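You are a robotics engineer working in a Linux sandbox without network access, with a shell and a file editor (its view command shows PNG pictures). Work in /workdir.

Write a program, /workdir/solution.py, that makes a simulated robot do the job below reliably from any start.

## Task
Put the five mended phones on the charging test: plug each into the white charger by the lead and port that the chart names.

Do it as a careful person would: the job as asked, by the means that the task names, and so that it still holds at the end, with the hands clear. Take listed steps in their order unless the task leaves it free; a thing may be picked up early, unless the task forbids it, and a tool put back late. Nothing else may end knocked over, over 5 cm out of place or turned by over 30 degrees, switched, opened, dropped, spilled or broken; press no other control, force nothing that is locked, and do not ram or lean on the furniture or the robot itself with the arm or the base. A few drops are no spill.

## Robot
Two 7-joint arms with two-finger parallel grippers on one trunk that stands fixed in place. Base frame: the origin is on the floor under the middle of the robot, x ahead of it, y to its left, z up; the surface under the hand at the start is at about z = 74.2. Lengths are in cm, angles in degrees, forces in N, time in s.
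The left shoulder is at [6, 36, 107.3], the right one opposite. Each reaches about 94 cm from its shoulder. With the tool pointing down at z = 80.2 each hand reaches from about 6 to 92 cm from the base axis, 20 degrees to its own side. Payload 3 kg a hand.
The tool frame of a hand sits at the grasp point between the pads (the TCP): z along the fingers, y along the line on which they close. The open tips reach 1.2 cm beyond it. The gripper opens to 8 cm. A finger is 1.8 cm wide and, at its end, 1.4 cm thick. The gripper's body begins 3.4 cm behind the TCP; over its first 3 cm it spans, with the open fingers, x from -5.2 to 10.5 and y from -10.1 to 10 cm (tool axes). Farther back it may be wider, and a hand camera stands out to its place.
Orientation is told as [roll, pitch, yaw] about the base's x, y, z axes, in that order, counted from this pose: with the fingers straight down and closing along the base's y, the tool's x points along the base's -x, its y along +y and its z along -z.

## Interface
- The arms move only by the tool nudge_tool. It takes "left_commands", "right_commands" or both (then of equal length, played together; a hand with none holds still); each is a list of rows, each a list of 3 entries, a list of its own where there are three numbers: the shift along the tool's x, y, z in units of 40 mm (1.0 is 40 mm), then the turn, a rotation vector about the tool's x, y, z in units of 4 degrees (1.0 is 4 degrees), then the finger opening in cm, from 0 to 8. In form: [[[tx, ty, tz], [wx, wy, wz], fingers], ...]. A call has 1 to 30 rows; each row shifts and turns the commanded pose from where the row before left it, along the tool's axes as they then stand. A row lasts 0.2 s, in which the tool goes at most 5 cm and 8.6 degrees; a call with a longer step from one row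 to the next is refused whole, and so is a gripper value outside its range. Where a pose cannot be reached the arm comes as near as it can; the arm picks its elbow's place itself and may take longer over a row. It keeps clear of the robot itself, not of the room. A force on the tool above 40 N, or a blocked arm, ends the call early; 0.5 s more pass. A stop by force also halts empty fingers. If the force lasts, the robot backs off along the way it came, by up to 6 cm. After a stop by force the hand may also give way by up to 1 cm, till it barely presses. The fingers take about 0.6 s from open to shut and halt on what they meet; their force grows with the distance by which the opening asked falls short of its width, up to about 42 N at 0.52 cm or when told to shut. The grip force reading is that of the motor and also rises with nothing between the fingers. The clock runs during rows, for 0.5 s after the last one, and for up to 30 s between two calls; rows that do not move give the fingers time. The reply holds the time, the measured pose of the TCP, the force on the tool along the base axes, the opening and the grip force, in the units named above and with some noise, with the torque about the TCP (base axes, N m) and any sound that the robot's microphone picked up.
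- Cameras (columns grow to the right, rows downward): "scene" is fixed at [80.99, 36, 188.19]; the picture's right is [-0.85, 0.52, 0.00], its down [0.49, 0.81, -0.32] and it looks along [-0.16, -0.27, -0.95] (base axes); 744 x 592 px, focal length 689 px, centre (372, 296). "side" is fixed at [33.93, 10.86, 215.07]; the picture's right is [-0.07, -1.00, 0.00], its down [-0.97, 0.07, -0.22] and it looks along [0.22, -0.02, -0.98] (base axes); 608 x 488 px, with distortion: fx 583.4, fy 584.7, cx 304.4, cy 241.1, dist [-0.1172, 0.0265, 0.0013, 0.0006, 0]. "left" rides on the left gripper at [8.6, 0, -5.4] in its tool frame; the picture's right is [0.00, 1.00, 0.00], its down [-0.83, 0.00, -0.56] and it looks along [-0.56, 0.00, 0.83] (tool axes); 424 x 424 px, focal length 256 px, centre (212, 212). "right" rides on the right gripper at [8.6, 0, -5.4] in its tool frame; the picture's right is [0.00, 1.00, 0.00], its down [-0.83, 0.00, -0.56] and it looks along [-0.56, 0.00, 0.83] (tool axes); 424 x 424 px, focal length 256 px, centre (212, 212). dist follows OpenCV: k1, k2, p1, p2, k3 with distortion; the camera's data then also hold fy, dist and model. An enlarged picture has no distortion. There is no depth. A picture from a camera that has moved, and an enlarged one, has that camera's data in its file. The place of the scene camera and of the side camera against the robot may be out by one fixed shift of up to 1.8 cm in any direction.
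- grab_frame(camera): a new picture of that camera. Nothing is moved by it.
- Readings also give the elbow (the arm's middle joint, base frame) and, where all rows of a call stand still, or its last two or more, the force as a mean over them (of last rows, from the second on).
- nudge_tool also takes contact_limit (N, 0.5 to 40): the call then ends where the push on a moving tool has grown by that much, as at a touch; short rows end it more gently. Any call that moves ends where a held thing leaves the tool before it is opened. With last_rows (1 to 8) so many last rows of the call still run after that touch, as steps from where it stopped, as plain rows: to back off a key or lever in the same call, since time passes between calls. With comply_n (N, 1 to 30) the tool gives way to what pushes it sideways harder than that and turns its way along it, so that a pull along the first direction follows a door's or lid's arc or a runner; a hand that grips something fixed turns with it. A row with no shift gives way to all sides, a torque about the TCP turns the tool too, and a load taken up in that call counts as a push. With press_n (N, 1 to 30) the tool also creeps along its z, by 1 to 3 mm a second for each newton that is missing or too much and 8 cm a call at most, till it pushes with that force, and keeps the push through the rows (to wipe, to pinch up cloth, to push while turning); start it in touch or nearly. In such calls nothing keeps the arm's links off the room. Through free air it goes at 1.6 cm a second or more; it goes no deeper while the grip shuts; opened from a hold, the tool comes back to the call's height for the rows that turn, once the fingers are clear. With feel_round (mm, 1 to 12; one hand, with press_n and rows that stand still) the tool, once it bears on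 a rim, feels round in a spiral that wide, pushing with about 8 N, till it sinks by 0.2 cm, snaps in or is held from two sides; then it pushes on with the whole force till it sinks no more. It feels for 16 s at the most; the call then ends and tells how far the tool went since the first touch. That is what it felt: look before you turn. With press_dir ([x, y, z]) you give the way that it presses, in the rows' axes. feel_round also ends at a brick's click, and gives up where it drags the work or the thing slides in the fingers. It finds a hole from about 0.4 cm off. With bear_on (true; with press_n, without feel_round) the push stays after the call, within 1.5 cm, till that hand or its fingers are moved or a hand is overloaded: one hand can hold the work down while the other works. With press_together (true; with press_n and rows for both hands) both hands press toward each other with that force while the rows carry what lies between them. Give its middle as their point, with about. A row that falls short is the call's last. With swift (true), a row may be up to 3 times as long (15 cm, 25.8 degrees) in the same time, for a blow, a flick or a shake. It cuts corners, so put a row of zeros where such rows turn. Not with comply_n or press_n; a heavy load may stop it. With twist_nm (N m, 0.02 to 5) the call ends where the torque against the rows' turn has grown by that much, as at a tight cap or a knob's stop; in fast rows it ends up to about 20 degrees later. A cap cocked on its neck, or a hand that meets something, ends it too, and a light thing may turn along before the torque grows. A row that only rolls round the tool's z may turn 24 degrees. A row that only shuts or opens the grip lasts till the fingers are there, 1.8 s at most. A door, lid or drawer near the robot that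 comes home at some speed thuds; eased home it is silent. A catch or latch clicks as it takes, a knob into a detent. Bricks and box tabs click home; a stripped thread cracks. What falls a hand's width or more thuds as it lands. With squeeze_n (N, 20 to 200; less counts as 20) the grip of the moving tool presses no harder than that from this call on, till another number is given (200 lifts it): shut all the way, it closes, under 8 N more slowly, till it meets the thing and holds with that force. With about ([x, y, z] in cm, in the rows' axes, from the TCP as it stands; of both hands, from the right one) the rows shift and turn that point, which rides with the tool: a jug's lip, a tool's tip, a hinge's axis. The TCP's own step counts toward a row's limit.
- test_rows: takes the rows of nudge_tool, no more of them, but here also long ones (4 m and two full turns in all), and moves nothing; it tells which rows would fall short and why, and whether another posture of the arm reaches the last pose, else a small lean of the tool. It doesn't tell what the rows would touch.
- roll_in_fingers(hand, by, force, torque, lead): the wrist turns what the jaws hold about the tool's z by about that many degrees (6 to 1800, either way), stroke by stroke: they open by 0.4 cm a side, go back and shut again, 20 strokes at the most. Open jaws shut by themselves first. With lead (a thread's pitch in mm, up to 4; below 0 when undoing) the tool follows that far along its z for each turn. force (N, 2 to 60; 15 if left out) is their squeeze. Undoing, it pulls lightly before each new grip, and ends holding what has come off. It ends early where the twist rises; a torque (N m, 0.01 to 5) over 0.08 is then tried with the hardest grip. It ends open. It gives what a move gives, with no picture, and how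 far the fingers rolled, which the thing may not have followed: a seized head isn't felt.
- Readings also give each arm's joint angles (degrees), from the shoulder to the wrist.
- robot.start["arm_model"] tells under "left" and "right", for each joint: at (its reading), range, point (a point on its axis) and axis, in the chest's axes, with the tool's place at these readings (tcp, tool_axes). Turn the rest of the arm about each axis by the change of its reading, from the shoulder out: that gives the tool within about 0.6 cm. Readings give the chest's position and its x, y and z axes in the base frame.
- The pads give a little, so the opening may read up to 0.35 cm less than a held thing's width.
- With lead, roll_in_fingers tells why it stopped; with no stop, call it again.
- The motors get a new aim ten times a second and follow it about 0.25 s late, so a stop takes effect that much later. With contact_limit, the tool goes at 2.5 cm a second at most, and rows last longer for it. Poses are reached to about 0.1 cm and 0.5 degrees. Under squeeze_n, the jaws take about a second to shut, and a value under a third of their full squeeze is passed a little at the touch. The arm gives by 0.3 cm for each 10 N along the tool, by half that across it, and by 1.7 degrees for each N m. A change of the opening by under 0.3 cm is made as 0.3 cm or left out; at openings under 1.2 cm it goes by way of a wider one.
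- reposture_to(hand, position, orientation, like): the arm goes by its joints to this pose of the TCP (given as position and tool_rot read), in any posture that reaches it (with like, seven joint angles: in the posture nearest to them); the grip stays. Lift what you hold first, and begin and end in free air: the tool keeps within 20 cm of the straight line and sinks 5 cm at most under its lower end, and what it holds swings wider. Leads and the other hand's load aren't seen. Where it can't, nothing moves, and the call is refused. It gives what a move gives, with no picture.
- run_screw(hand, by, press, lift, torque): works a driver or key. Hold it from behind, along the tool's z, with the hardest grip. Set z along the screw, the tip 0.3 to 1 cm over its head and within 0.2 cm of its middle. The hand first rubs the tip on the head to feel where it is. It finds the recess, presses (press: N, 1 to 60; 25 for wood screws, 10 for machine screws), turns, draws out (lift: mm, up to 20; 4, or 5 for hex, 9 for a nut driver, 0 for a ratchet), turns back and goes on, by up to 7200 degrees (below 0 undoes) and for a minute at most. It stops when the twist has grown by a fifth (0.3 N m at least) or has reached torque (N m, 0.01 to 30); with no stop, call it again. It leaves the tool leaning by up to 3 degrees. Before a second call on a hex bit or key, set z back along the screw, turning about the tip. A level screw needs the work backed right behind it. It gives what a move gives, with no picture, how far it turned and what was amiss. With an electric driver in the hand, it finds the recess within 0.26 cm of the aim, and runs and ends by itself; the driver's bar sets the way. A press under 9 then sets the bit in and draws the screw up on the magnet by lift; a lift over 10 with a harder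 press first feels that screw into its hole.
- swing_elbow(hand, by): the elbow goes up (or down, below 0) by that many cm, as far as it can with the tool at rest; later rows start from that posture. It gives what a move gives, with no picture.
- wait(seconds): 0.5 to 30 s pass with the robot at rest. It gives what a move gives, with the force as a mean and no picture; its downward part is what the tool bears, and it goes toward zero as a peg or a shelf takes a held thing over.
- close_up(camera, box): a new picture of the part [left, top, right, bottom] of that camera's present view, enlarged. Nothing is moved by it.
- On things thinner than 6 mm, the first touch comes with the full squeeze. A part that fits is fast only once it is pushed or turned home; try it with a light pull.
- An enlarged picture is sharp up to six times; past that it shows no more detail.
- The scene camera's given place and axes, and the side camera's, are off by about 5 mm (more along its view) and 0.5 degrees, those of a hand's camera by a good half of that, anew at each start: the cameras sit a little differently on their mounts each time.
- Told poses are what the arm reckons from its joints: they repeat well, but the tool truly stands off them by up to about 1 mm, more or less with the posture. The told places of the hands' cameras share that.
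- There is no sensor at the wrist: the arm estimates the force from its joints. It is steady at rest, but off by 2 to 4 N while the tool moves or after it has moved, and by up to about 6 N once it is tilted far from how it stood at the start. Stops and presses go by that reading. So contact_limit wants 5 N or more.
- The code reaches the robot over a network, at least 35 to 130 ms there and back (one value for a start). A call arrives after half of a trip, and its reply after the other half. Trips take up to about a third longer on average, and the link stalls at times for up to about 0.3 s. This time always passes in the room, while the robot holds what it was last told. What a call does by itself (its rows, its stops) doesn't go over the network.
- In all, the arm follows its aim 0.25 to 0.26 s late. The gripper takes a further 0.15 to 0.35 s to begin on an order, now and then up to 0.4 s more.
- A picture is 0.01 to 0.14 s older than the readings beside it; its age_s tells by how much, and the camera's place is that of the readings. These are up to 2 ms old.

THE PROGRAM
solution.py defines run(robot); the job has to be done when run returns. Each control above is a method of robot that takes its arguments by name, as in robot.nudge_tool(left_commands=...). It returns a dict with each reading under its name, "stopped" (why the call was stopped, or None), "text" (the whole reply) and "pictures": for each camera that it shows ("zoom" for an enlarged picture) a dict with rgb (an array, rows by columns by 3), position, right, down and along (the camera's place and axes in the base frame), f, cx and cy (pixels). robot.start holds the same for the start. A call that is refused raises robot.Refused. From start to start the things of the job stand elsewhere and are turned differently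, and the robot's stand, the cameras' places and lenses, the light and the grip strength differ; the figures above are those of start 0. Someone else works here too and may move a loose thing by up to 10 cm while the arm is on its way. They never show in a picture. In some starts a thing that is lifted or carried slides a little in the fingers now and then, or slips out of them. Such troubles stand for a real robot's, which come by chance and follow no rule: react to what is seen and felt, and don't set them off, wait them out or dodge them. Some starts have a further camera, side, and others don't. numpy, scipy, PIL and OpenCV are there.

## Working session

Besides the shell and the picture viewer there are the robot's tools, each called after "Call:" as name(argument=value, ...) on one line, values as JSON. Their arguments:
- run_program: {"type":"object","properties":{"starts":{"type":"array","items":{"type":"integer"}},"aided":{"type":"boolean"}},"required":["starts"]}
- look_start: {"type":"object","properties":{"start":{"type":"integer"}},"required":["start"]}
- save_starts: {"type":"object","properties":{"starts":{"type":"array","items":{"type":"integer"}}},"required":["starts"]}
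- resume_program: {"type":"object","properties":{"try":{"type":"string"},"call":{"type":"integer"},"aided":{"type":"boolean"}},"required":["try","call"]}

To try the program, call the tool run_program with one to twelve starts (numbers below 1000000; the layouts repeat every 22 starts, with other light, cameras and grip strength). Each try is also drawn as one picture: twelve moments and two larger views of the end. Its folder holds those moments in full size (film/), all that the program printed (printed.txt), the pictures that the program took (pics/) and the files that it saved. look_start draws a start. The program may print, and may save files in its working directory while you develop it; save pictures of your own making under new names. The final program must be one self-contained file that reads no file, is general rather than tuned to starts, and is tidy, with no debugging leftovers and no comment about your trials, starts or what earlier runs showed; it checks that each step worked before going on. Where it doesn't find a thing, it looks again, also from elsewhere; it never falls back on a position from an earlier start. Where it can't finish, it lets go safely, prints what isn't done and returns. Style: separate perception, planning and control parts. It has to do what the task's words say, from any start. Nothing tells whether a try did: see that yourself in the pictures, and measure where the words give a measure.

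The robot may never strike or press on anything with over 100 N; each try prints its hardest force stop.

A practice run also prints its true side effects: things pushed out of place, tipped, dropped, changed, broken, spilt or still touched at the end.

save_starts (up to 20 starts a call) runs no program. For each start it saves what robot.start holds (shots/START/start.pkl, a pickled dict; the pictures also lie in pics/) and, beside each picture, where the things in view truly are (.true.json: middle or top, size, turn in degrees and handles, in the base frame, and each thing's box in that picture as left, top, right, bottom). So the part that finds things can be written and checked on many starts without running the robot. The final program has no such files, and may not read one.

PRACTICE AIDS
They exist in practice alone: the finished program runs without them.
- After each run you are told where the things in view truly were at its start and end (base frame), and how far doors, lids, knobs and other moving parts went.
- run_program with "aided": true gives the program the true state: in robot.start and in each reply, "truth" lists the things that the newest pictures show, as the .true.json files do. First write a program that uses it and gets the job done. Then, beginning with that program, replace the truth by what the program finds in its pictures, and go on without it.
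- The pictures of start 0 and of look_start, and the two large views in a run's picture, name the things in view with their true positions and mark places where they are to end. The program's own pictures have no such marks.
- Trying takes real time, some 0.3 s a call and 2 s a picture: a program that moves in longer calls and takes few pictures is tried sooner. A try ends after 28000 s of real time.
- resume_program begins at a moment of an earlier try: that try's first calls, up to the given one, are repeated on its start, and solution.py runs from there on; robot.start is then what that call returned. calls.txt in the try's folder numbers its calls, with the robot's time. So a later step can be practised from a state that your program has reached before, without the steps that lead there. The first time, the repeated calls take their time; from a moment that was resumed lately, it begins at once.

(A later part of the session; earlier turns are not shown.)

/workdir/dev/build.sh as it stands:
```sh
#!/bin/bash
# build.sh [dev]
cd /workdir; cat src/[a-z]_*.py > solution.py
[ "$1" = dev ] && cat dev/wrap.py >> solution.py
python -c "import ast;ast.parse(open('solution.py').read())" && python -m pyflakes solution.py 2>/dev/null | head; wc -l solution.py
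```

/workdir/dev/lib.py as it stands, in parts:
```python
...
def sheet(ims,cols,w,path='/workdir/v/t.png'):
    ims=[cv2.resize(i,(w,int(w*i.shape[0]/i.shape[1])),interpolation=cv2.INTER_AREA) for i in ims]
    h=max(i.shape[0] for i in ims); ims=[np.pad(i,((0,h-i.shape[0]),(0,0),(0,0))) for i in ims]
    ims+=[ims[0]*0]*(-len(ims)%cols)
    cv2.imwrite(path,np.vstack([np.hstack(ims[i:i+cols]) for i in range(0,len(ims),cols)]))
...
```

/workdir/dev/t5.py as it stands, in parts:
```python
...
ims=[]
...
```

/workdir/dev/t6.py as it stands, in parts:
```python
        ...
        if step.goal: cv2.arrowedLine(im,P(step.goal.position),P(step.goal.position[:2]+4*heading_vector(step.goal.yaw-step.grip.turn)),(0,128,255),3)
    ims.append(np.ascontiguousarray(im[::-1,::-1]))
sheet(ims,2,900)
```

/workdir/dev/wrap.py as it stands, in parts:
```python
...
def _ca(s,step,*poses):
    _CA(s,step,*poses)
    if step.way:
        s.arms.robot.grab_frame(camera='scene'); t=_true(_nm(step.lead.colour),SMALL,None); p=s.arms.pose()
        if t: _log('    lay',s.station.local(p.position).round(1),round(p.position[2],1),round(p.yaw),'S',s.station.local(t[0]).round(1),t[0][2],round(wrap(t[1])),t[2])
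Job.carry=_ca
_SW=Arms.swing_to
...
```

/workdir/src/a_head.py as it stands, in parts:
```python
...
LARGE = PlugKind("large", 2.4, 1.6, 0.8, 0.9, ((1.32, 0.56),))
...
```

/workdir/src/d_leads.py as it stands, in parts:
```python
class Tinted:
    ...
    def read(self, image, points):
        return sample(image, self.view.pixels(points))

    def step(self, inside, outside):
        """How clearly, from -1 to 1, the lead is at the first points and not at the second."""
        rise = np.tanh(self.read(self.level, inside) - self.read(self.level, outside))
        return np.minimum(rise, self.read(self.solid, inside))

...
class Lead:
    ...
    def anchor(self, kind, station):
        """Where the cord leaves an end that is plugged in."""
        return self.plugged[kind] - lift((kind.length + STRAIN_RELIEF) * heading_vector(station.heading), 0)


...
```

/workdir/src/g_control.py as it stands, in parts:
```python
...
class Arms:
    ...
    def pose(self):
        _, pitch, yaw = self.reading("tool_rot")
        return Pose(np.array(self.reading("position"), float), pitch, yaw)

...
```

```bash
cd /workdir && python - <<'E'
p='/workdir/dev/t6.py'; s=open(p).read()
s=s.replace("    ims.append(np.asc","""        if step.way:
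            pts=[q.position for q in step.way]+[step.goal.position if step.goal else step.lead.anchor(LARGE,station)]
            for u,v in zip(pts,pts[1:]): cv2.arrowedLine(im,P(u),P(v),(255,255,0),2,tipLength=.1)
    ims.append(np.asc""").replace("sheet(ims,2,900)","sheet(ims,3,620)")
open(p,'w').write(s)
E
python dev/t6.py 019_start0:1 019_start23:1 019_start25:1 019_start27:1 019_start34:1 019_start39:1 | cut -c1-170
```

```text
019_start0:1 4.6s 0.4s -> yellow r c9.8 cord0.0 p0 t0 goal [16. -5.] 0
     green burden 0.0 rank 18.0 ready green l c0.7 cord0.0 p-15 t0 IN | green l c10.1 cord0.0 p-15 t0 goal [14.  9.] 0
     red burden 0.0 rank 15.9 ready red l c0.0 cord0.0 p-15 t0 IN | red l c11.4 cord0.0 p-15 t0 goal [23.  6.] 0
     yellow burden 0.0 rank 0.0  None | yellow r c9.3 cord0.0 p0 t0 goal [16. -5.] 0
     white burden 1.8 rank 26.8  white r c30.4 cord0.0 p-15 t0 IN | white r c22.3 cord12.0 p0 t0 goal [39. -2.] 0
     blue burden 0.0 rank 18.0 ready blue r c0.4 cord0.0 p-15 t0 IN | blue r c11.8 cord0.0 p-15 t0 goal [25. -2.] 0
019_start23:1 4.6s 0.5s -> yellow r c7.5 cord0.0 p-15 t0 IN
     green burden 0.0 rank 18.0  None | green l c15.7 cord2.0 p-15 t0 goal [19. -2.] 0
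     red burden 0.0 rank 18.0 ready red l c0.4 cord0.0 p-15 t0 IN | red l c10.0 cord0.0 p-15 t0 goal [16. 16.] 0
     yellow burden 0.8 rank 6.7 ready yellow r c0.0 cord0.0 p-15 t0 IN | yellow r c8.6 cord0.0 p-15 t0 goal [16.  1.] 0
     white burden 0.0 rank 14.6  white r c29.5 cord0.0 p-15 t0 IN | white r c15.1 cord3.0 p-15 t0 goal [ 23. -30.] 0
     blue burden 0.0 rank 10.8 ready blue r c0.0 cord0.0 p-15 t0 IN | blue r c9.5 cord0.0 p-15 t0 goal [ 14. -12.] 0Traceback (most recent call last):
  File "/workdir/dev/t6.py", line 27, in <module>
    pts=[q.position for q in step.way]+[step.goal.position if step.goal else step.lead.anchor(LARGE,station)]
                                                                             ~~~~~~~~~~~~~~~~^^^^^^^^^^^^^^^
  File "<string>", line 644, in anchor
KeyError: PlugKind(name='large', length=2.4, width=1.6, height=0.8, metal=0.9, ports=((1.32, 0.56),))
```

View /workdir/v/t.png

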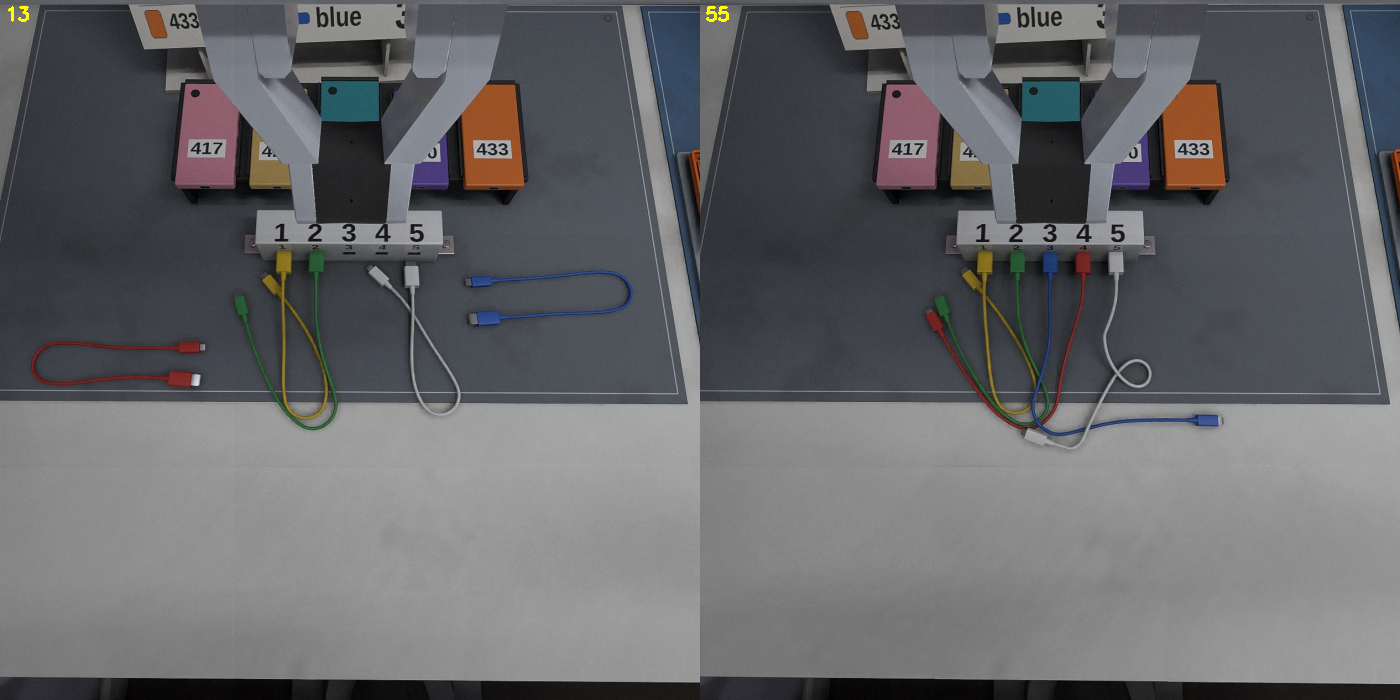

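```bash
cd /workdir && sed -i 's/step.lead.anchor(LARGE,station)\]/step.lead.socket-(3,0,0)]/' dev/t6.py && python dev/t6.py 019_start0:1 019_start23:1 019_start25:1 019_start27:1 019_start34:1 019_start39:1 | grep -e '->' | cut -c1-170
```

```text
019_start0:1 4.9s 0.5s -> yellow r c9.8 cord0.0 p0 t0 goal [16. -5.] 0
019_start23:1 4.5s 0.5s -> yellow r c7.5 cord0.0 p-15 t0 IN
019_start25:1 4.8s 0.6s -> yellow r c10.5 cord0.0 p0 t0 goal [14.  2.] -0
019_start27:1 5.0s 0.6s -> yellow l c0.6 cord0.0 p-15 t0 IN
019_start34:1 4.7s 0.6s -> yellow r c9.3 cord0.0 p0 t0 goal [16.  0.] 0
019_start39:1 5.1s 0.6s -> yellow l c15.4 cord0.0 p0 t180 goal [15.  5.] 180
```

View /workdir/v/t.png

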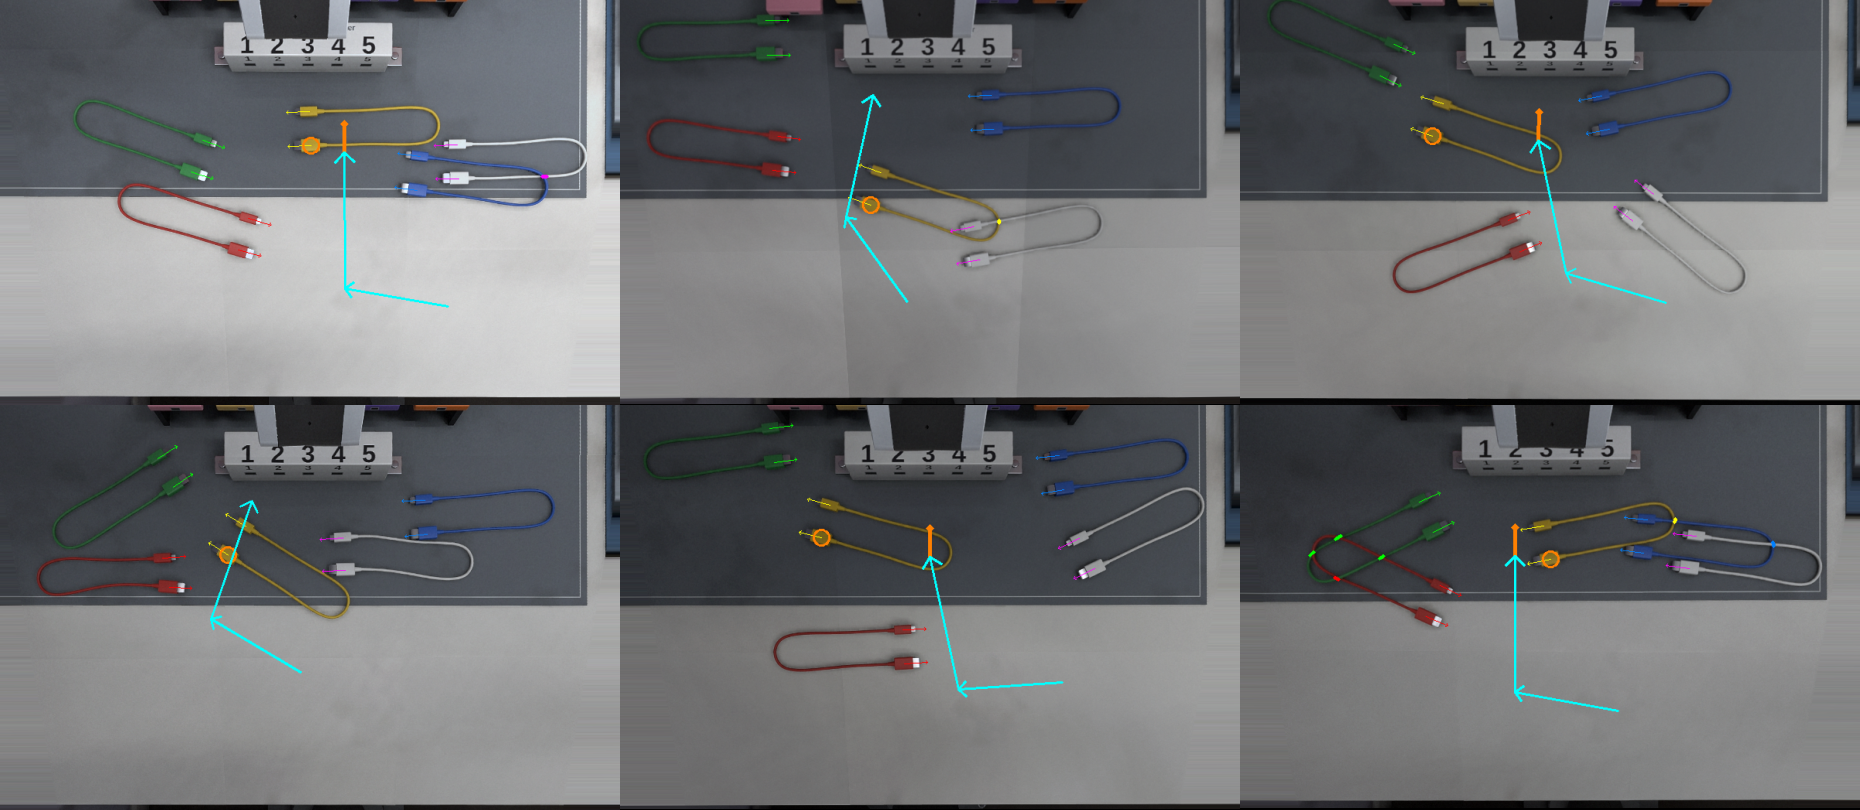

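```bash
cd /workdir && rm -rf runs/019_*/pics runs/018_*/pics && dev/build.sh dev
```

```text
1856 solution.py
```

Call:
run_program(starts=[0,25,27,39], aided=true)

```text
start 0: the program ran to its end; ended at 1159 s after 616 calls; force stops 0; side effects: none; picture: runs/020_start0/film.png
truly, at the start (base frame, cm): green lead middle [62.8, 32.6, 74.4]; large green plug middle [57.3, 23.7, 74.6], turned 160.0 degrees; oval green plug middle [61.4, 22.2, 74.5], turned 160.0 degrees; red lead middle [52.2, 26.8, 74.3]; large red plug middle [47.1, 17.6, 74.4], turned 164.0 degrees; small red plug middle [51.4, 16.4, 74.3], turned 163.0 degrees; yellow lead middle [63.4, -1.0, 74.4]; large yellow plug middle [60.8, 9.1, 74.6], turned 2.0 degrees; oval yellow plug middle [65.2, 9.2, 74.5], turned 2.0 degrees; white lead middle [59.3, -20.2, 74.4]; large white plug middle [56.7, -10.0, 74.6], turned 1.0 degrees; small white plug middle [61.1, -10.0, 74.5], turned 1.0 degrees; blue lead middle [56.1, -15.0, 74.5]; large blue plug middle [55.2, -4.7, 74.6], turned -7.0 degrees; oval blue plug middle [59.6, -5.1, 74.5], turned -7.0 degrees; mended phone middle [82.5, -6.2, 80.0], turned -90.0 degrees
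truly, at the end (base frame, cm): green lead middle [63.5, 20.3, 76.4]; large green plug middle [69.7, 12.6, 76.4], turned -90.0 degrees; oval green plug middle [75.5, 24.2, 80.0], turned -90.0 degrees; red lead middle [64.9, 11.9, 77.1]; large red plug middle [69.7, 5.4, 76.4], turned -90.0 degrees; small red plug middle [75.4, 16.5, 80.1], turned -90.0 degrees; yellow lead middle [63.4, 10.6, 76.3]; large yellow plug middle [69.7, 16.2, 76.4], turned -90.0 degrees; oval yellow plug middle [75.5, 9.0, 80.1], turned -90.0 degrees; white lead middle [63.8, -1.1, 76.4]; large white plug middle [69.8, 1.8, 76.4], turned -90.0 degrees; small white plug middle [75.4, 1.3, 80.1], turned -90.0 degrees; blue lead middle [63.7, -0.2, 76.5]; large blue plug middle [69.8, 9.0, 76.4], turned -90.0 degrees; oval blue plug middle [75.4, -6.2, 80.1], turned -90.0 degrees
Trying again: the lead is not where it was seen
Trying again: the lead is not where it was seen
Trying again: the fingers hold 0.0 cm, not 0.35 cm
Trying again: the lead is not where it was seen
Trying again: the lead is not where it was seen
Trying again: the fingers hold 0.0 cm, not 0.35 cm
Stopped: dev abort
Not done: the small plug of the lead for phone 1 from the left.

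start 25: the program ran to its end; ended at 1359 s after 722 calls; force stops 1, the hardest at 40 N; side effects: none; picture: runs/020_start25/film.png
truly, at the start (base frame, cm): green lead middle [66.4, 29.1, 74.4]; large green plug middle [60.3, 20.6, 74.6], turned 157.0 degrees; oval green plug middle [64.3, 18.9, 74.5], turned 157.0 degrees; red lead middle [36.1, 12.8, 74.2]; large red plug middle [37.7, 2.5, 74.4], turned -159.0 degrees; small red plug middle [41.8, 4.1, 74.3], turned -159.0 degrees; yellow lead middle [51.6, 4.3, 74.4]; large yellow plug middle [52.8, 14.7, 74.6], turned -19.0 degrees; oval yellow plug middle [56.9, 13.3, 74.5], turned -19.0 degrees; white lead middle [37.4, -20.8, 74.2]; large white plug middle [42.0, -11.5, 74.4], turned -39.0 degrees; small white plug middle [45.4, -14.3, 74.5], turned -38.0 degrees; blue lead middle [57.8, -17.7, 74.4]; large blue plug middle [53.5, -8.1, 74.6], turned 12.0 degrees; oval blue plug middle [57.8, -7.2, 74.5], turned 12.0 degrees; mended phone middle [72.5, 14.2, 80.0], turned -90.0 degrees
truly, at the end (base frame, cm): green lead middle [41.0, 13.2, 74.4]; large green plug middle [51.6, 17.4, 74.8], turned -53.0 degrees; oval green plug middle [42.1, 24.7, 74.3], turned -17.0 degrees; red lead middle [42.8, -3.5, 74.7]; large red plug middle [59.8, -4.6, 76.4], turned -90.0 degrees; small red plug middle [31.1, 7.1, 74.4], turned 16.0 degrees; yellow lead middle [45.3, 4.6, 74.6]; large yellow plug middle [59.8, 6.2, 76.4], turned -90.0 degrees; oval yellow plug middle [40.0, -8.4, 74.3], turned 171.0 degrees; white lead middle [44.2, -5.1, 75.0]; large white plug middle [59.8, -8.2, 76.4], turned -90.0 degrees; small white plug middle [30.8, -12.1, 74.3], turned 135.0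 degrees; blue lead middle [49.0, -10.0, 74.7]; large blue plug middle [59.8, -1.0, 76.4], turned -90.0 degrees; oval blue plug middle [52.9, -24.6, 74.5], turned -149.0 degrees
Trying again: a move was stopped: stopped in row 8 (left hand): the arm was blocked (forearm on something outside); the commanded pose is now the measured one
Trying again: a move was stopped: stopped in row 9 (left hand): the arm was blocked (forearm on something outside); the commanded pose is now the measured one
Trying again: a move was stopped: stopped in row 7 (left hand): the arm was blocked (forearm on something outside); the commanded pose is now the measured one
Trying again: a move was stopped: stopped in row 8 (left hand): the arm was blocked (forearm on something outside); the commanded pose is now the measured one
Trying again: a move was stopped: stopped in row 6 (left hand): the arm was blocked (forearm on something outside); the commanded pose is now the measured one
Trying again: a move was stopped: stopped in row 9 (left hand): the arm was blocked (forearm on something outside); the commanded pose is now the measured one
Stopped: dev abort
Not done: the large plug of the lead for phone 1 from the left.
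Not done: the small plug of the lead for phone 1 from the left.
Not done: the small plug of the lead for phone 2 from the left.
Not done: the small plug of the lead for phone 3 from the left.
Not done: the small plug of the lead for phone 4 from the left.
Not done: the small plug of the lead for phone 5 from the left.

start 27: the program ran to its end; ended at 1235 s after 734 calls; force stops 0; side effects: none; picture: runs/020_start27/film.png
truly, at the start (base frame, cm): green lead middle [71.4, 36.0, 74.4]; large green plug middle [74.8, 26.1, 74.6], turned -148.0 degrees; oval green plug middle [78.7, 28.4, 74.5], turned -147.0 degrees; red lead middle [63.1, 37.3, 74.4]; large red plug middle [61.5, 26.6, 74.6], turned 175.0 degrees; small red plug middle [65.3, 27.6, 74.5], turned -177.0 degrees; yellow lead middle [62.4, 10.0, 74.4]; large yellow plug middle [66.0, 19.8, 74.6], turned -32.0 degrees; oval yellow plug middle [69.7, 17.4, 74.5], turned -32.0 degrees; white lead middle [65.4, -5.4, 74.4]; large white plug middle [63.8, 4.6, 74.6], turned 1.0 degrees; small white plug middle [68.0, 4.8, 74.5], turned 3.0 degrees; blue lead middle [71.6, -16.0, 74.4]; large blue plug middle [68.5, -6.0, 74.6], turned 5.0 degrees; oval blue plug middle [72.9, -5.7, 74.5], turned 5.0 degrees; main board middle [67.5, -34.3, 75.6], turned -90.0 degrees
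truly, at the end (base frame, cm): green lead middle [68.5, 20.3, 76.3]; large green plug middle [74.8, 12.6, 76.4], turned -90.0 degrees; oval green plug middle [80.4, 24.1, 80.0], turned -90.0 degrees; red lead middle [68.4, 13.0, 76.7]; large red plug middle [74.8, 5.4, 76.4], turned -90.0 degrees; small red plug middle [80.4, 16.6, 80.0], turned -90.0 degrees; yellow lead middle [68.4, 10.5, 76.2]; large yellow plug middle [74.8, 16.2, 76.4], turned -90.0 degrees; oval yellow plug middle [80.4, 9.0, 80.0], turned -90.0 degrees; white lead middle [68.4, -0.1, 76.4]; large white plug middle [74.8, 1.8, 76.4], turned -90.0 degrees; small white plug middle [80.4, 1.3, 80.1], turned -88.0 degrees; blue lead middle [71.2, 0.8, 76.9]; large blue plug middle [74.8, 9.0, 76.4], turned -90.0 degrees; oval blue plug middle [80.5, -6.3, 80.0], turned -90.0 degrees
Trying again: a move was stopped: stopped in row 27 (right hand): the held thing left the tool; the commanded pose is now the measured one
Trying again: something lies under the fingers
Trying again: a move was stopped: stopped in row 11 (left hand): the held thing left the tool; the commanded pose is now the measured one
All five phones are plugged in as the chart says.

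start 39: the program ran to its end; ended at 1652 s after 875 calls; force stops 1, the hardest at 40 N; side effects: none; picture: runs/020_start39/film.png
truly, at the start (base frame, cm): green lead middle [66.0, 38.5, 74.5]; large green plug middle [68.4, 28.3, 74.6], turned -154.0 degrees; oval green plug middle [72.3, 30.2, 74.5], turned -154.0 degrees; red lead middle [63.4, 37.7, 74.6]; large red plug middle [57.0, 29.3, 74.4], turned 155.0 degrees; small red plug middle [61.0, 27.6, 74.6], turned 153.0 degrees; yellow lead middle [68.6, 4.4, 74.4]; large yellow plug middle [64.5, 14.1, 74.6], turned 11.0 degrees; oval yellow plug middle [68.9, 14.9, 74.5], turned 11.0 degrees; white lead middle [64.1, -14.5, 74.5]; large white plug middle [63.4, -3.8, 74.6], turned -8.0 degrees; small white plug middle [67.5, -4.9, 74.6], turned -8.0 degrees; blue lead middle [66.4, -8.3, 74.5]; large blue plug middle [65.4, 2.1, 74.6], turned -7.0 degrees; oval blue plug middle [69.7, 1.5, 74.6], turned -6.0 degrees; main board middle [67.5, -29.3, 75.6], turned -90.0 degrees
truly, at the end (base frame, cm): green lead middle [67.9, 26.0, 76.2]; large green plug middle [74.7, 17.6, 76.4], turned 89.0 degrees; oval green plug middle [68.7, 37.6, 74.9], turned -173.0 degrees; red lead middle [68.5, 17.9, 76.5]; large red plug middle [74.8, 10.4, 76.4], turned -90.0 degrees; small red plug middle [80.4, 21.6, 80.1], turned -90.0 degrees; yellow lead middle [68.4, 15.6, 76.3]; large yellow plug middle [74.7, 21.2, 76.4], turned -90.0 degrees; oval yellow plug middle [80.5, 14.0, 80.0], turned -90.0 degrees; white lead middle [58.2, 4.1, 75.3]; large white plug middle [74.7, 6.8, 76.4], turned -90.0 degrees; small white plug middle [44.3, 0.6, 74.6], turned -122.0 degrees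; blue lead middle [68.8, 4.7, 76.4]; large blue plug middle [74.7, 14.0, 76.4], turned -90.0 degrees; oval blue plug middle [80.4, -1.2, 80.0], turned -90.0 degrees
Trying again: the fingers hold 0.36 cm, not 0.35 cm
Trying again: a move was stopped: stopped in row 4 (left hand): the force on the tool passed its limit at 40 N (the readings are from after the stop); the commanded pose is now the measured one
Trying again: the plug does not go in
Trying again: the port does not show
Trying again: the fingers hold 1.18 cm, not 1.2 cm
Trying again: the fingers hold 0.0 cm, not 0.35 cm
Stopped: dev abort
Not done: the small plug of the lead for phone 1 from the left.
Not done: the small plug of the lead for phone 4 from the left.
```

```bash
cd /workdir && cat > dev/lg.sh <<'E'
#!/bin/bash
# lg.sh RUN [from] [to]  compact log; ALL=1 keeps routine lines
F='touch -?0\.[01]|grip 1\.(0[6-9]|1$|1 |4[4-9]|5 |5[01])|seat True|port d.*score (1\.0|0\.[789])|feel4 .*snap,sank|aim d[0-9]+ err \[-?0\.[012][0-9]?,-?0\.[01][0-9]?\] -?[0-2] z 74\.[3-6] tilt (8[6-9]|9[0-4])|held d[0-9]+ \[-?0\.[01][0-9]?,-?0\.[01][0-9]?\] up -?[0-4]\.. score (1\.0|0\.[6-9])'
[ -n "$ALL" ] && F='^$'
[ -z "$LAY" ] && F="$F|    lay "
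cat -n /workdir/runs/$1/log.txt | sed -n "${2:-1},${3:-9999}p" | sed -E "s/^ *[0-9]+\t//; s/\{'press_n': 25.0, 'feel_round': ([0-9]+)\}/feel\1/; s/stopped in row [0-9]+ \((left|right) hand\): //g; s/the (left|right) went/went/; s/score ([0-9]\.[0-9]{2})[0-9]+/score \1/; s/pitch\/turn\/head/pth/; s/, /,/g; s/ cpu[0-9.]+//; s/the commanded pose.*//; s/'//g; s/^\[([0-9]+) [0-9]+s\]/\1/; s/\.0([] ,)])/\1/g; s/ (goal None|way \[\]|cord 0 )/ /g; s/\|(0\.9[0-9]|1\.00)\)/)/g" | grep -v -E "$F|port d.*score 1$|held d[0-9]+ \[-?0(\.[01][0-9]?)?,-?0(\.[01][0-9]?)?\] up -?[0-4](\.5)? score (1 |0\.[6-9])|aim d[0-9]+ err \[-?0(\.[012][0-9]?)?,-?0(\.[01][0-9]?)?\] -?[0-2] z 74\.[3-6] tilt (8[6-9]|9[0-4])|touch -?0$|aim d[0-9]+$" | cut -c1-${W:-210}
E
LAY=1 dev/lg.sh 020_start0
```

```text
24   swing right [55,19,-14,106,-35,33,69] 0.07 []
30 ORDERS [75.43,9.01] 0.22 [0.03,-0,0,0.03,-0] [(green,0,[5.2,3.7]),(red,1,[5.2,-3.6]),(yellow,2,[5.2,7.3]),(white,3,[5.2,-7.2]),(blue,4,[5.2,0])] cam [[-0.4,-0.2,-0.5],[0.11,-0.02,0.1]]
32   swing left [12,16,15,90,6,94,27] 0.05 []
33   grip 0 29.1
43 SCENE d001 gL(18,15,-108) gS(14,14,-109) rL(28,9,-106) rS(24,8,-107) yL(15,-0,92) yS(10,-0,90) wL(19,-19,90) wS(14,-19,91) bL(20,-14,82) bS(16,-14,82)
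43 STEP yellow large right cost 9.8 at [14.53,-0.2] pth 0 0 92 goal ([15.5,-4.5],0) way [([35,-18],80),([33,-4],40)]
54     lay [14.8,-0.5] 114.1 92 S [13.1,-6.9] 82.5 -67 6
57     lay [35.4,-17.8] 113.9 80 S [34.2,-23.7] 82 -79 8
60     lay [33,-4.5] 92.1 40 S [35.5,-22.4] 74.7 -74 81
62     lay [15.6,-4.5] 77.3 0 S [34.6,-22.2] 74.3 -92 90
69   swing left [12,16,15,90,6,94,27] 0.06 []
70   grip 0 29.5
80 SCENE d003 gL(18,15,-111) gS(14,14,-110) rL(28,9,-106) rS(24,8,-107) yL(15,-4,3) yS(34,-22,-92) wL(19,-19,90) wS(14,-19,90) bL(20,-14,82) bS(16,-14,82)
80 STEP yellow large left cost 5.13 at [15.34,-4.45] pth -15 0 3  way [([30,-10],61),([23,2],41)]
82   aim d004 err [-0.02,-0.12] 0 z 74.7 tilt 85
87   grip 1.52 42.0
90     lay [15.8,-4.6] 114.1 2 S [22.2,-6.4] 82.5 -159 6
92     lay [29.9,-9.8] 114.1 61 S [30.2,-14.5] 82.5 -96 9
95     lay [23.5,1.9] 93 42 S [31,-14.2] 74.8 -97 77
97     lay [13.7,7.2] 80.4 0 S [29.9,-13.8] 74.4 -98 90
100     lay [11.8,7.3] 77.4 0 S [29.8,-13.5] 74.3 -98 90
110   swing left [11,16,16,90,6,94,27] 0.04 []
111   grip 0 32.4
121 SCENE d007 gL(18,15,-108) gS(14,14,-109) rL(28,9,-106) rS(24,8,-107) yS(29,-11,-112) wL(19,-19,90) wS(14,-19,91) bL(20,-14,82) bS(16,-14,82)
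121 STEP red large left cost 17.28 at [27.99,9.25] pth -15 0 -106  way [([35,1],-36),([24,-7],-11)]
131     lay [28.1,9.7] 114.2 -106 S [25,15.1] 82.5 52 6
133     lay [34.9,0.7] 114.1 -36 S [36.8,7.3] 82.8 120 13
136     lay [23.8,-7.2] 93.2 -10 S [37.6,4.2] 74.8 121 79
138     lay [13.9,-3.6] 80.3 0 S [37,4.6] 74.4 123 90
141     lay [11.8,-3.6] 77.3 0 S [37,4.6] 74.3 123 90
147    . l feel4 [68.46,5.35,77.41] [1.9,-14.8,-0.1] F [-5.9,-0.6,-1.6] 1.48 [went: [0.33,-0.11,-0.07]]
148    . l feel2 [68.64,5.36,77.42] [1.9,-15,0] F [-10,1.4,1.9] 1.48 [went: [0.19,0.01,0.01]]
148   seat False off [0.01,-0.11,-0.14]
151     lay [13.8,-3.4] 80.6 0 S [35.9,4] 74.3 141 90
154     lay [11.8,-3.5] 77.5 0 S [35.9,4.5] 74.3 136 90
158    . l feel6 [68.95,5.34,77.56] [1,-10.5,0.2] F [-1.8,0.6,-1.5] 1.48 [went: [0.76,-0.08,0.1],heard: snap,sank; ]
162   swing left [11,16,16,90,6,94,27] 0.07 []
163   grip 0 32.6
173 SCENE d013 gL(18,15,-108) gS(14,14,-109) rS(35,4,137) yS(22,-10,-92) wL(19,-19,90) wS(14,-19,90) bL(20,-14,83) bS(16,-14,81)
173 STEP green large left cost 18.53 at [17.79,15.35] pth -15 0 -108  way [([20,18],-107),([24,5],-57)]
183     lay [18,15.8] 114 -109 S [14.6,21] 82.2 49 6
185     lay [20.3,18.4] 114.2 -106 S [15.8,22.6] 82.6 51 9
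188     lay [24.3,5.5] 93 -57 S [18.5,22.4] 75 50 75
190     lay [13.8,3.8] 80.4 0 S [18.2,21.8] 74.6 49 90
193     lay [11.8,3.7] 77.4 0 S [18.2,21.8] 74.5 49 90
203   swing left [8,16,19,90,5,94,27] 0.05 []
204   grip 0 31.9
214 SCENE d017 gS(18,22,66) rS(35,4,137) yS(22,-10,-91) wL(19,-19,90) wS(14,-19,91) bL(20,-14,82) bS(16,-14,82)
214 STEP blue large right cost 18.95 at [20.34,-13.88] pth -15 0 82  way [([29,-13],70),([24,0],35)]
225     lay [20.4,-14.7] 114.1 83 S [19.7,-20.8] 82.3 -74 6
227     lay [29,-12.6] 114.2 70 S [27.4,-19.4] 82.8 -86 11
230     lay [24.4,0] 93 36 S [29.6,-16.9] 74.8 -86 75
232     lay [13.8,-0.1] 80.4 0 S [29,-16.8] 74.4 -85 90
235     lay [11.9,-0] 77.4 0 S [29,-16.7] 74.3 -87 90
246   swing left [4,16,24,91,4,94,28] 0.04 []
247   grip 0 32.8
257 SCENE d021 gS(18,22,67) rS(35,4,137) yS(22,-10,-91) wL(19,-19,90) wS(14,-19,91) bS(28,-16,-108)
257 STEP white large right cost 19.28 at [18.84,-19.27] pth -15 0 90  way [([33,-9],42),([23,-0],7)]
268     lay [19.2,-20] 114.1 90 S [17.7,-25.9] 82.4 -68 6
270     lay [32.7,-9.2] 114.2 42 S [34,-16] 82.9 -114 12
273     lay [22.6,-0.1] 93.1 7 S [35.2,-12.7] 74.8 -113 78
275     lay [13.8,-7.2] 80.4 0 S [34.7,-13] 74.4 -112 90
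278     lay [11.8,-7.2] 77.4 0 S [34.6,-13.1] 74.3 -115 90
288   swing left [5,16,24,90,4,94,28] 0.04 []
289   grip 0 32.8
299 SCENE d025 gS(18,22,67) rS(35,4,137) yS(22,-10,-91) wS(34,-13,-135|0.84) bS(28,-16,-108)
301   gap d026 yellow large (-0.22,0.99) true [70.45,16.2,76.4] port [70.25,16.27,76.43]
303   gap d027 green large (-0.24,0.99) true [70.55,12.6,76.4] port [70.26,12.68,76.44]
305   gap d028 blue large (-0.24,0.98) true [70.55,9,76.4] port [70.26,8.99,76.32]
307   gap d029 red large (-0.22,0.99) true [70.45,5.4,76.4] port [70.26,5.48,76.45]
309   gap d030 white large (-0.21,0.96) true [70.55,1.8,76.4] port [70.26,1.76,76.26]
309 STEP green small left cost 0 at [17.84,21.79] pth -15 0 67  
327    . l feel4 [74.31,24.03,81.74] [-3.3,-11.6,2.6] F [-8.9,1.6,-1.2] 1.06 [went: [0.27,-0.21,0.5]]
328    . l feel2 [74.35,24.04,81.64] [-4.3,-11.9,2.5] F [-9.3,1.4,-1.7] 1.06 [went: [0.01,-0.02,-0.12]]
329    . l feel2 [74.34,24.08,81.64] [-3.2,-11.9,2.5] F [-8.3,-0.2,-1.4] 1.06 [went: [0.01,0.06,0.02]]
329   seat False off [-0.24,-0.19,0.43]
337   held d035 [-0.16,-0] up 6 score 0.71 true [0.03,0] up 7
339    . l feel6 [74.26,23.59,81.82] [-3.1,-7.8,1.8] F [-10.9,2.4,-1.7] 1.06 [went: [0.14,-0.67,0.58]]
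339   seat False off [0.95,-0.72,0.65]
347   port d036 [72.25,24.36,79.99] moved [-2.4,0.04,-0.04] score 0.46
347   held d037 [-0.12,-0.02] up 9 score 0.99 true [-0.03,0.01] up 10
351    . l feel6 [74.85,24.21,81.26] [-0.1,-3.4,0.1] F [-3.5,-0.5,-1.8] 1.06 [went: [0.72,-0.12,0.06],heard: snap,sank; ]
355   swing left [12,15,15,91,6,94,27] 0.04 []
356   grip 0 32.2
366 SCENE d038 rS(35,4,137) yS(22,-10,-91) wS(34,-13,-135|0.85) bS(28,-16,-109)
366 STEP white small left cost 0 at [34.31,-13.05] pth -15 0 -135  
388   swing left [12,16,15,90,6,94,27] 0.07 []
389   grip 0 32.8
399 SCENE d042 rS(35,4,137) yS(22,-10,-90) bS(28,-16,-109)
399 STEP blue small left cost 0 at [28.33,-16.12] pth -15 0 -109  
421   swing left [12,16,16,90,6,94,27] 0.03 []
422   grip 0 32.7
432 SCENE d046 rS(35,4,137) yS(22,-10,-91)
432 STEP red small left cost 5.76 at [34.99,4.26] pth -15 0 137  
458   swing left [12,15,15,91,6,94,27] 0.04 []
459   grip 0 32.6
469 SCENE d050 yS(22,-10,-90)
469 STEP yellow small left cost 4.38 at [22.24,-9.65] pth -15 0 -90  
491   gap d054 green small None true [76.22,24.2,80] port [72.25,24.36,79.99]
493   gap d055 green small None true [76.22,24.2,80] port [72.25,24.36,79.99]
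495   gap d056 green small None true [76.22,24.2,80] port [72.25,24.36,79.99]
497   gap d057 green small None true [76.22,24.2,80] port [72.25,24.36,79.99]
499   gap d058 green small None true [76.22,24.2,80] port [72.25,24.36,79.99]
501   gap d059 red small (0.12,0.95) true [76.12,16.5,80.1] port [76.16,16.69,80.06]
503   gap d060 yellow small (0.12,0.94) true [76.22,9,80.1] port [76.08,9.09,80.08]
505   gap d061 white small (0.08,0.75) true [76.12,1.3,80.1] port [76.18,1.47,80.1]
509   gap d062 blue small (0.12,0.96) true [76.12,-6.2,80.1] port [76.04,-6.1,80.09]
512   swing left [11,16,16,90,6,94,27] 0.03 []
513   grip 0 32.4
523 SCENE d063 gS(-3,18,1|0.83) !ERR 4.1 1
523 STEP green small left cost 26.93 cord 8 at [6.8,16.44] pth 0 0 9 goal ([20.2,17.1],80) 
525 TROUBLE the lead is not where it was seen
527   swing left [12,15,15,90,6,94,27] 0.02 []
528   grip 0 32.7
538 SCENE d065 gS(-3,18,1|0.83) !ERR 4.1 1
538 STEP green small left cost 31.34 cord 10 at [8.78,16.17] pth 0 0 8 goal ([19.1,15.1],80) 
540 TROUBLE the lead is not where it was seen
542   swing left [13,15,14,91,6,94,27] 0.07 []
543   grip 0 32.1
553 SCENE d067 gS(-3,18,1|0.82) !ERR 4.1 1
553 STEP green small left cost 35.77 cord 12 at [10.75,16.07] pth 0 0 2 goal ([17.9,13.2],80) 
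560   grip 0 32.4
560 TROUBLE the fingers hold 0 cm,not 0.35 cm
564   swing left [12,15,16,91,6,94,27] 0.08 []
565   grip 0 32.6
575 SCENE d069 gS(-3,18,2|0.82) !ERR 4.1 2
575 STEP green small left cost 47.92 cord 8 at [6.81,16.45] pth 0 0 10 goal ([20.2,17.1],80) 
577 TROUBLE the lead is not where it was seen
579   swing left [12,16,15,90,6,94,27] 0.06 []
580   grip 0 32.3
590 SCENE d071 gS(-3,18,1|0.83) !ERR 4.1 1
590 STEP green small left cost 52.35 cord 10 at [8.79,16.2] pth 0 0 6 goal ([19.1,15.1],80) 
592 TROUBLE the lead is not where it was seen
594   swing left [13,15,14,90,6,94,27] 0.05 []
595   grip 0 32.1
605 SCENE d073 gS(-3,18,1|0.84) !ERR 4.1 1
605 STEP green small left cost 56.76 cord 12 at [10.78,16.04] pth 0 0 3 goal ([17.9,13.2],80) 
612   grip 0 32.5
612 TROUBLE the fingers hold 0 cm,not 0.35 cm
614 DEV ABORT
616 END real 797 cpu 74
```

```bash
cd /workdir; ls; ls runs | tail -20; wc -l src/*.py; cat dev/lg.sh; cat dev/build.sh
```

```text
dev
pics
runs
shots
solution.py
src
src_019
start0
v
017_start27
017_start30
017_start34
017_start39
017_start41
017_start42
018_start0
018_start25
018_start27
018_start34
019_start0
019_start23
019_start25
019_start27
019_start34
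019_start39
020_start0
020_start25
020_start27
020_start39
  126 src/a_head.py
  134 src/b_view.py
  205 src/c_station.py
  274 src/d_leads.py
   91 src/e_close.py
  379 src/f_plan.py
  503 src/g_control.py
 1712 total
#!/bin/bash
# lg.sh RUN [from] [to]  compact log; ALL=1 keeps routine lines
F='touch -?0\.[01]|grip 1\.(0[6-9]|1$|1 |4[4-9]|5 |5[01])|seat True|port d.*score (1\.0|0\.[789])|feel4 .*snap,sank|aim d[0-9]+ err \[-?0\.[012][0-9]?,-?0\.[01][0-9]?\] -?[0-2] z 74\.[3-6] tilt (8[6-9]|9[0-4])|held d[0-9]+ \[-?0\.[01][0-9]?,-?0\.[01][0-9]?\] up -?[0-4]\.. score (1\.0|0\.[6-9])'
[ -n "$ALL" ] && F='^$'
[ -z "$LAY" ] && F="$F|    lay "
cat -n /workdir/runs/$1/log.txt | sed -n "${2:-1},${3:-9999}p" | sed -E "s/^ *[0-9]+\t//; s/\{'press_n': 25.0, 'feel_round': ([0-9]+)\}/feel\1/; s/stopped in row [0-9]+ \((left|right) hand\): //g; s/the (left|right) went/went/; s/score ([0-9]\.[0-9]{2})[0-9]+/score \1/; s/pitch\/turn\/head/pth/; s/, /,/g; s/ cpu[0-9.]+//; s/the commanded pose.*//; s/'//g; s/^\[([0-9]+) [0-9]+s\]/\1/; s/\.0([] ,)])/\1/g; s/ (goal None|way \[\]|cord 0 )/ /g; s/\|(0\.9[0-9]|1\.00)\)/)/g" | grep -v -E "$F|port d.*score 1$|held d[0-9]+ \[-?0(\.[01][0-9]?)?,-?0(\.[01][0-9]?)?\] up -?[0-4](\.5)? score (1 |0\.[6-9])|aim d[0-9]+ err \[-?0(\.[012][0-9]?)?,-?0(\.[01][0-9]?)?\] -?[0-2] z 74\.[3-6] tilt (8[6-9]|9[0-4])|touch -?0$|aim d[0-9]+$" | cut -c1-${W:-210}
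#!/bin/bash
# build.sh [dev]
cd /workdir; cat src/[a-z]_*.py > solution.py
[ "$1" = dev ] && cat dev/wrap.py >> solution.py
python -c "import ast;ast.parse(open('solution.py').read())" && python -m pyflakes solution.py 2>/dev/null | head; wc -l solution.py
```

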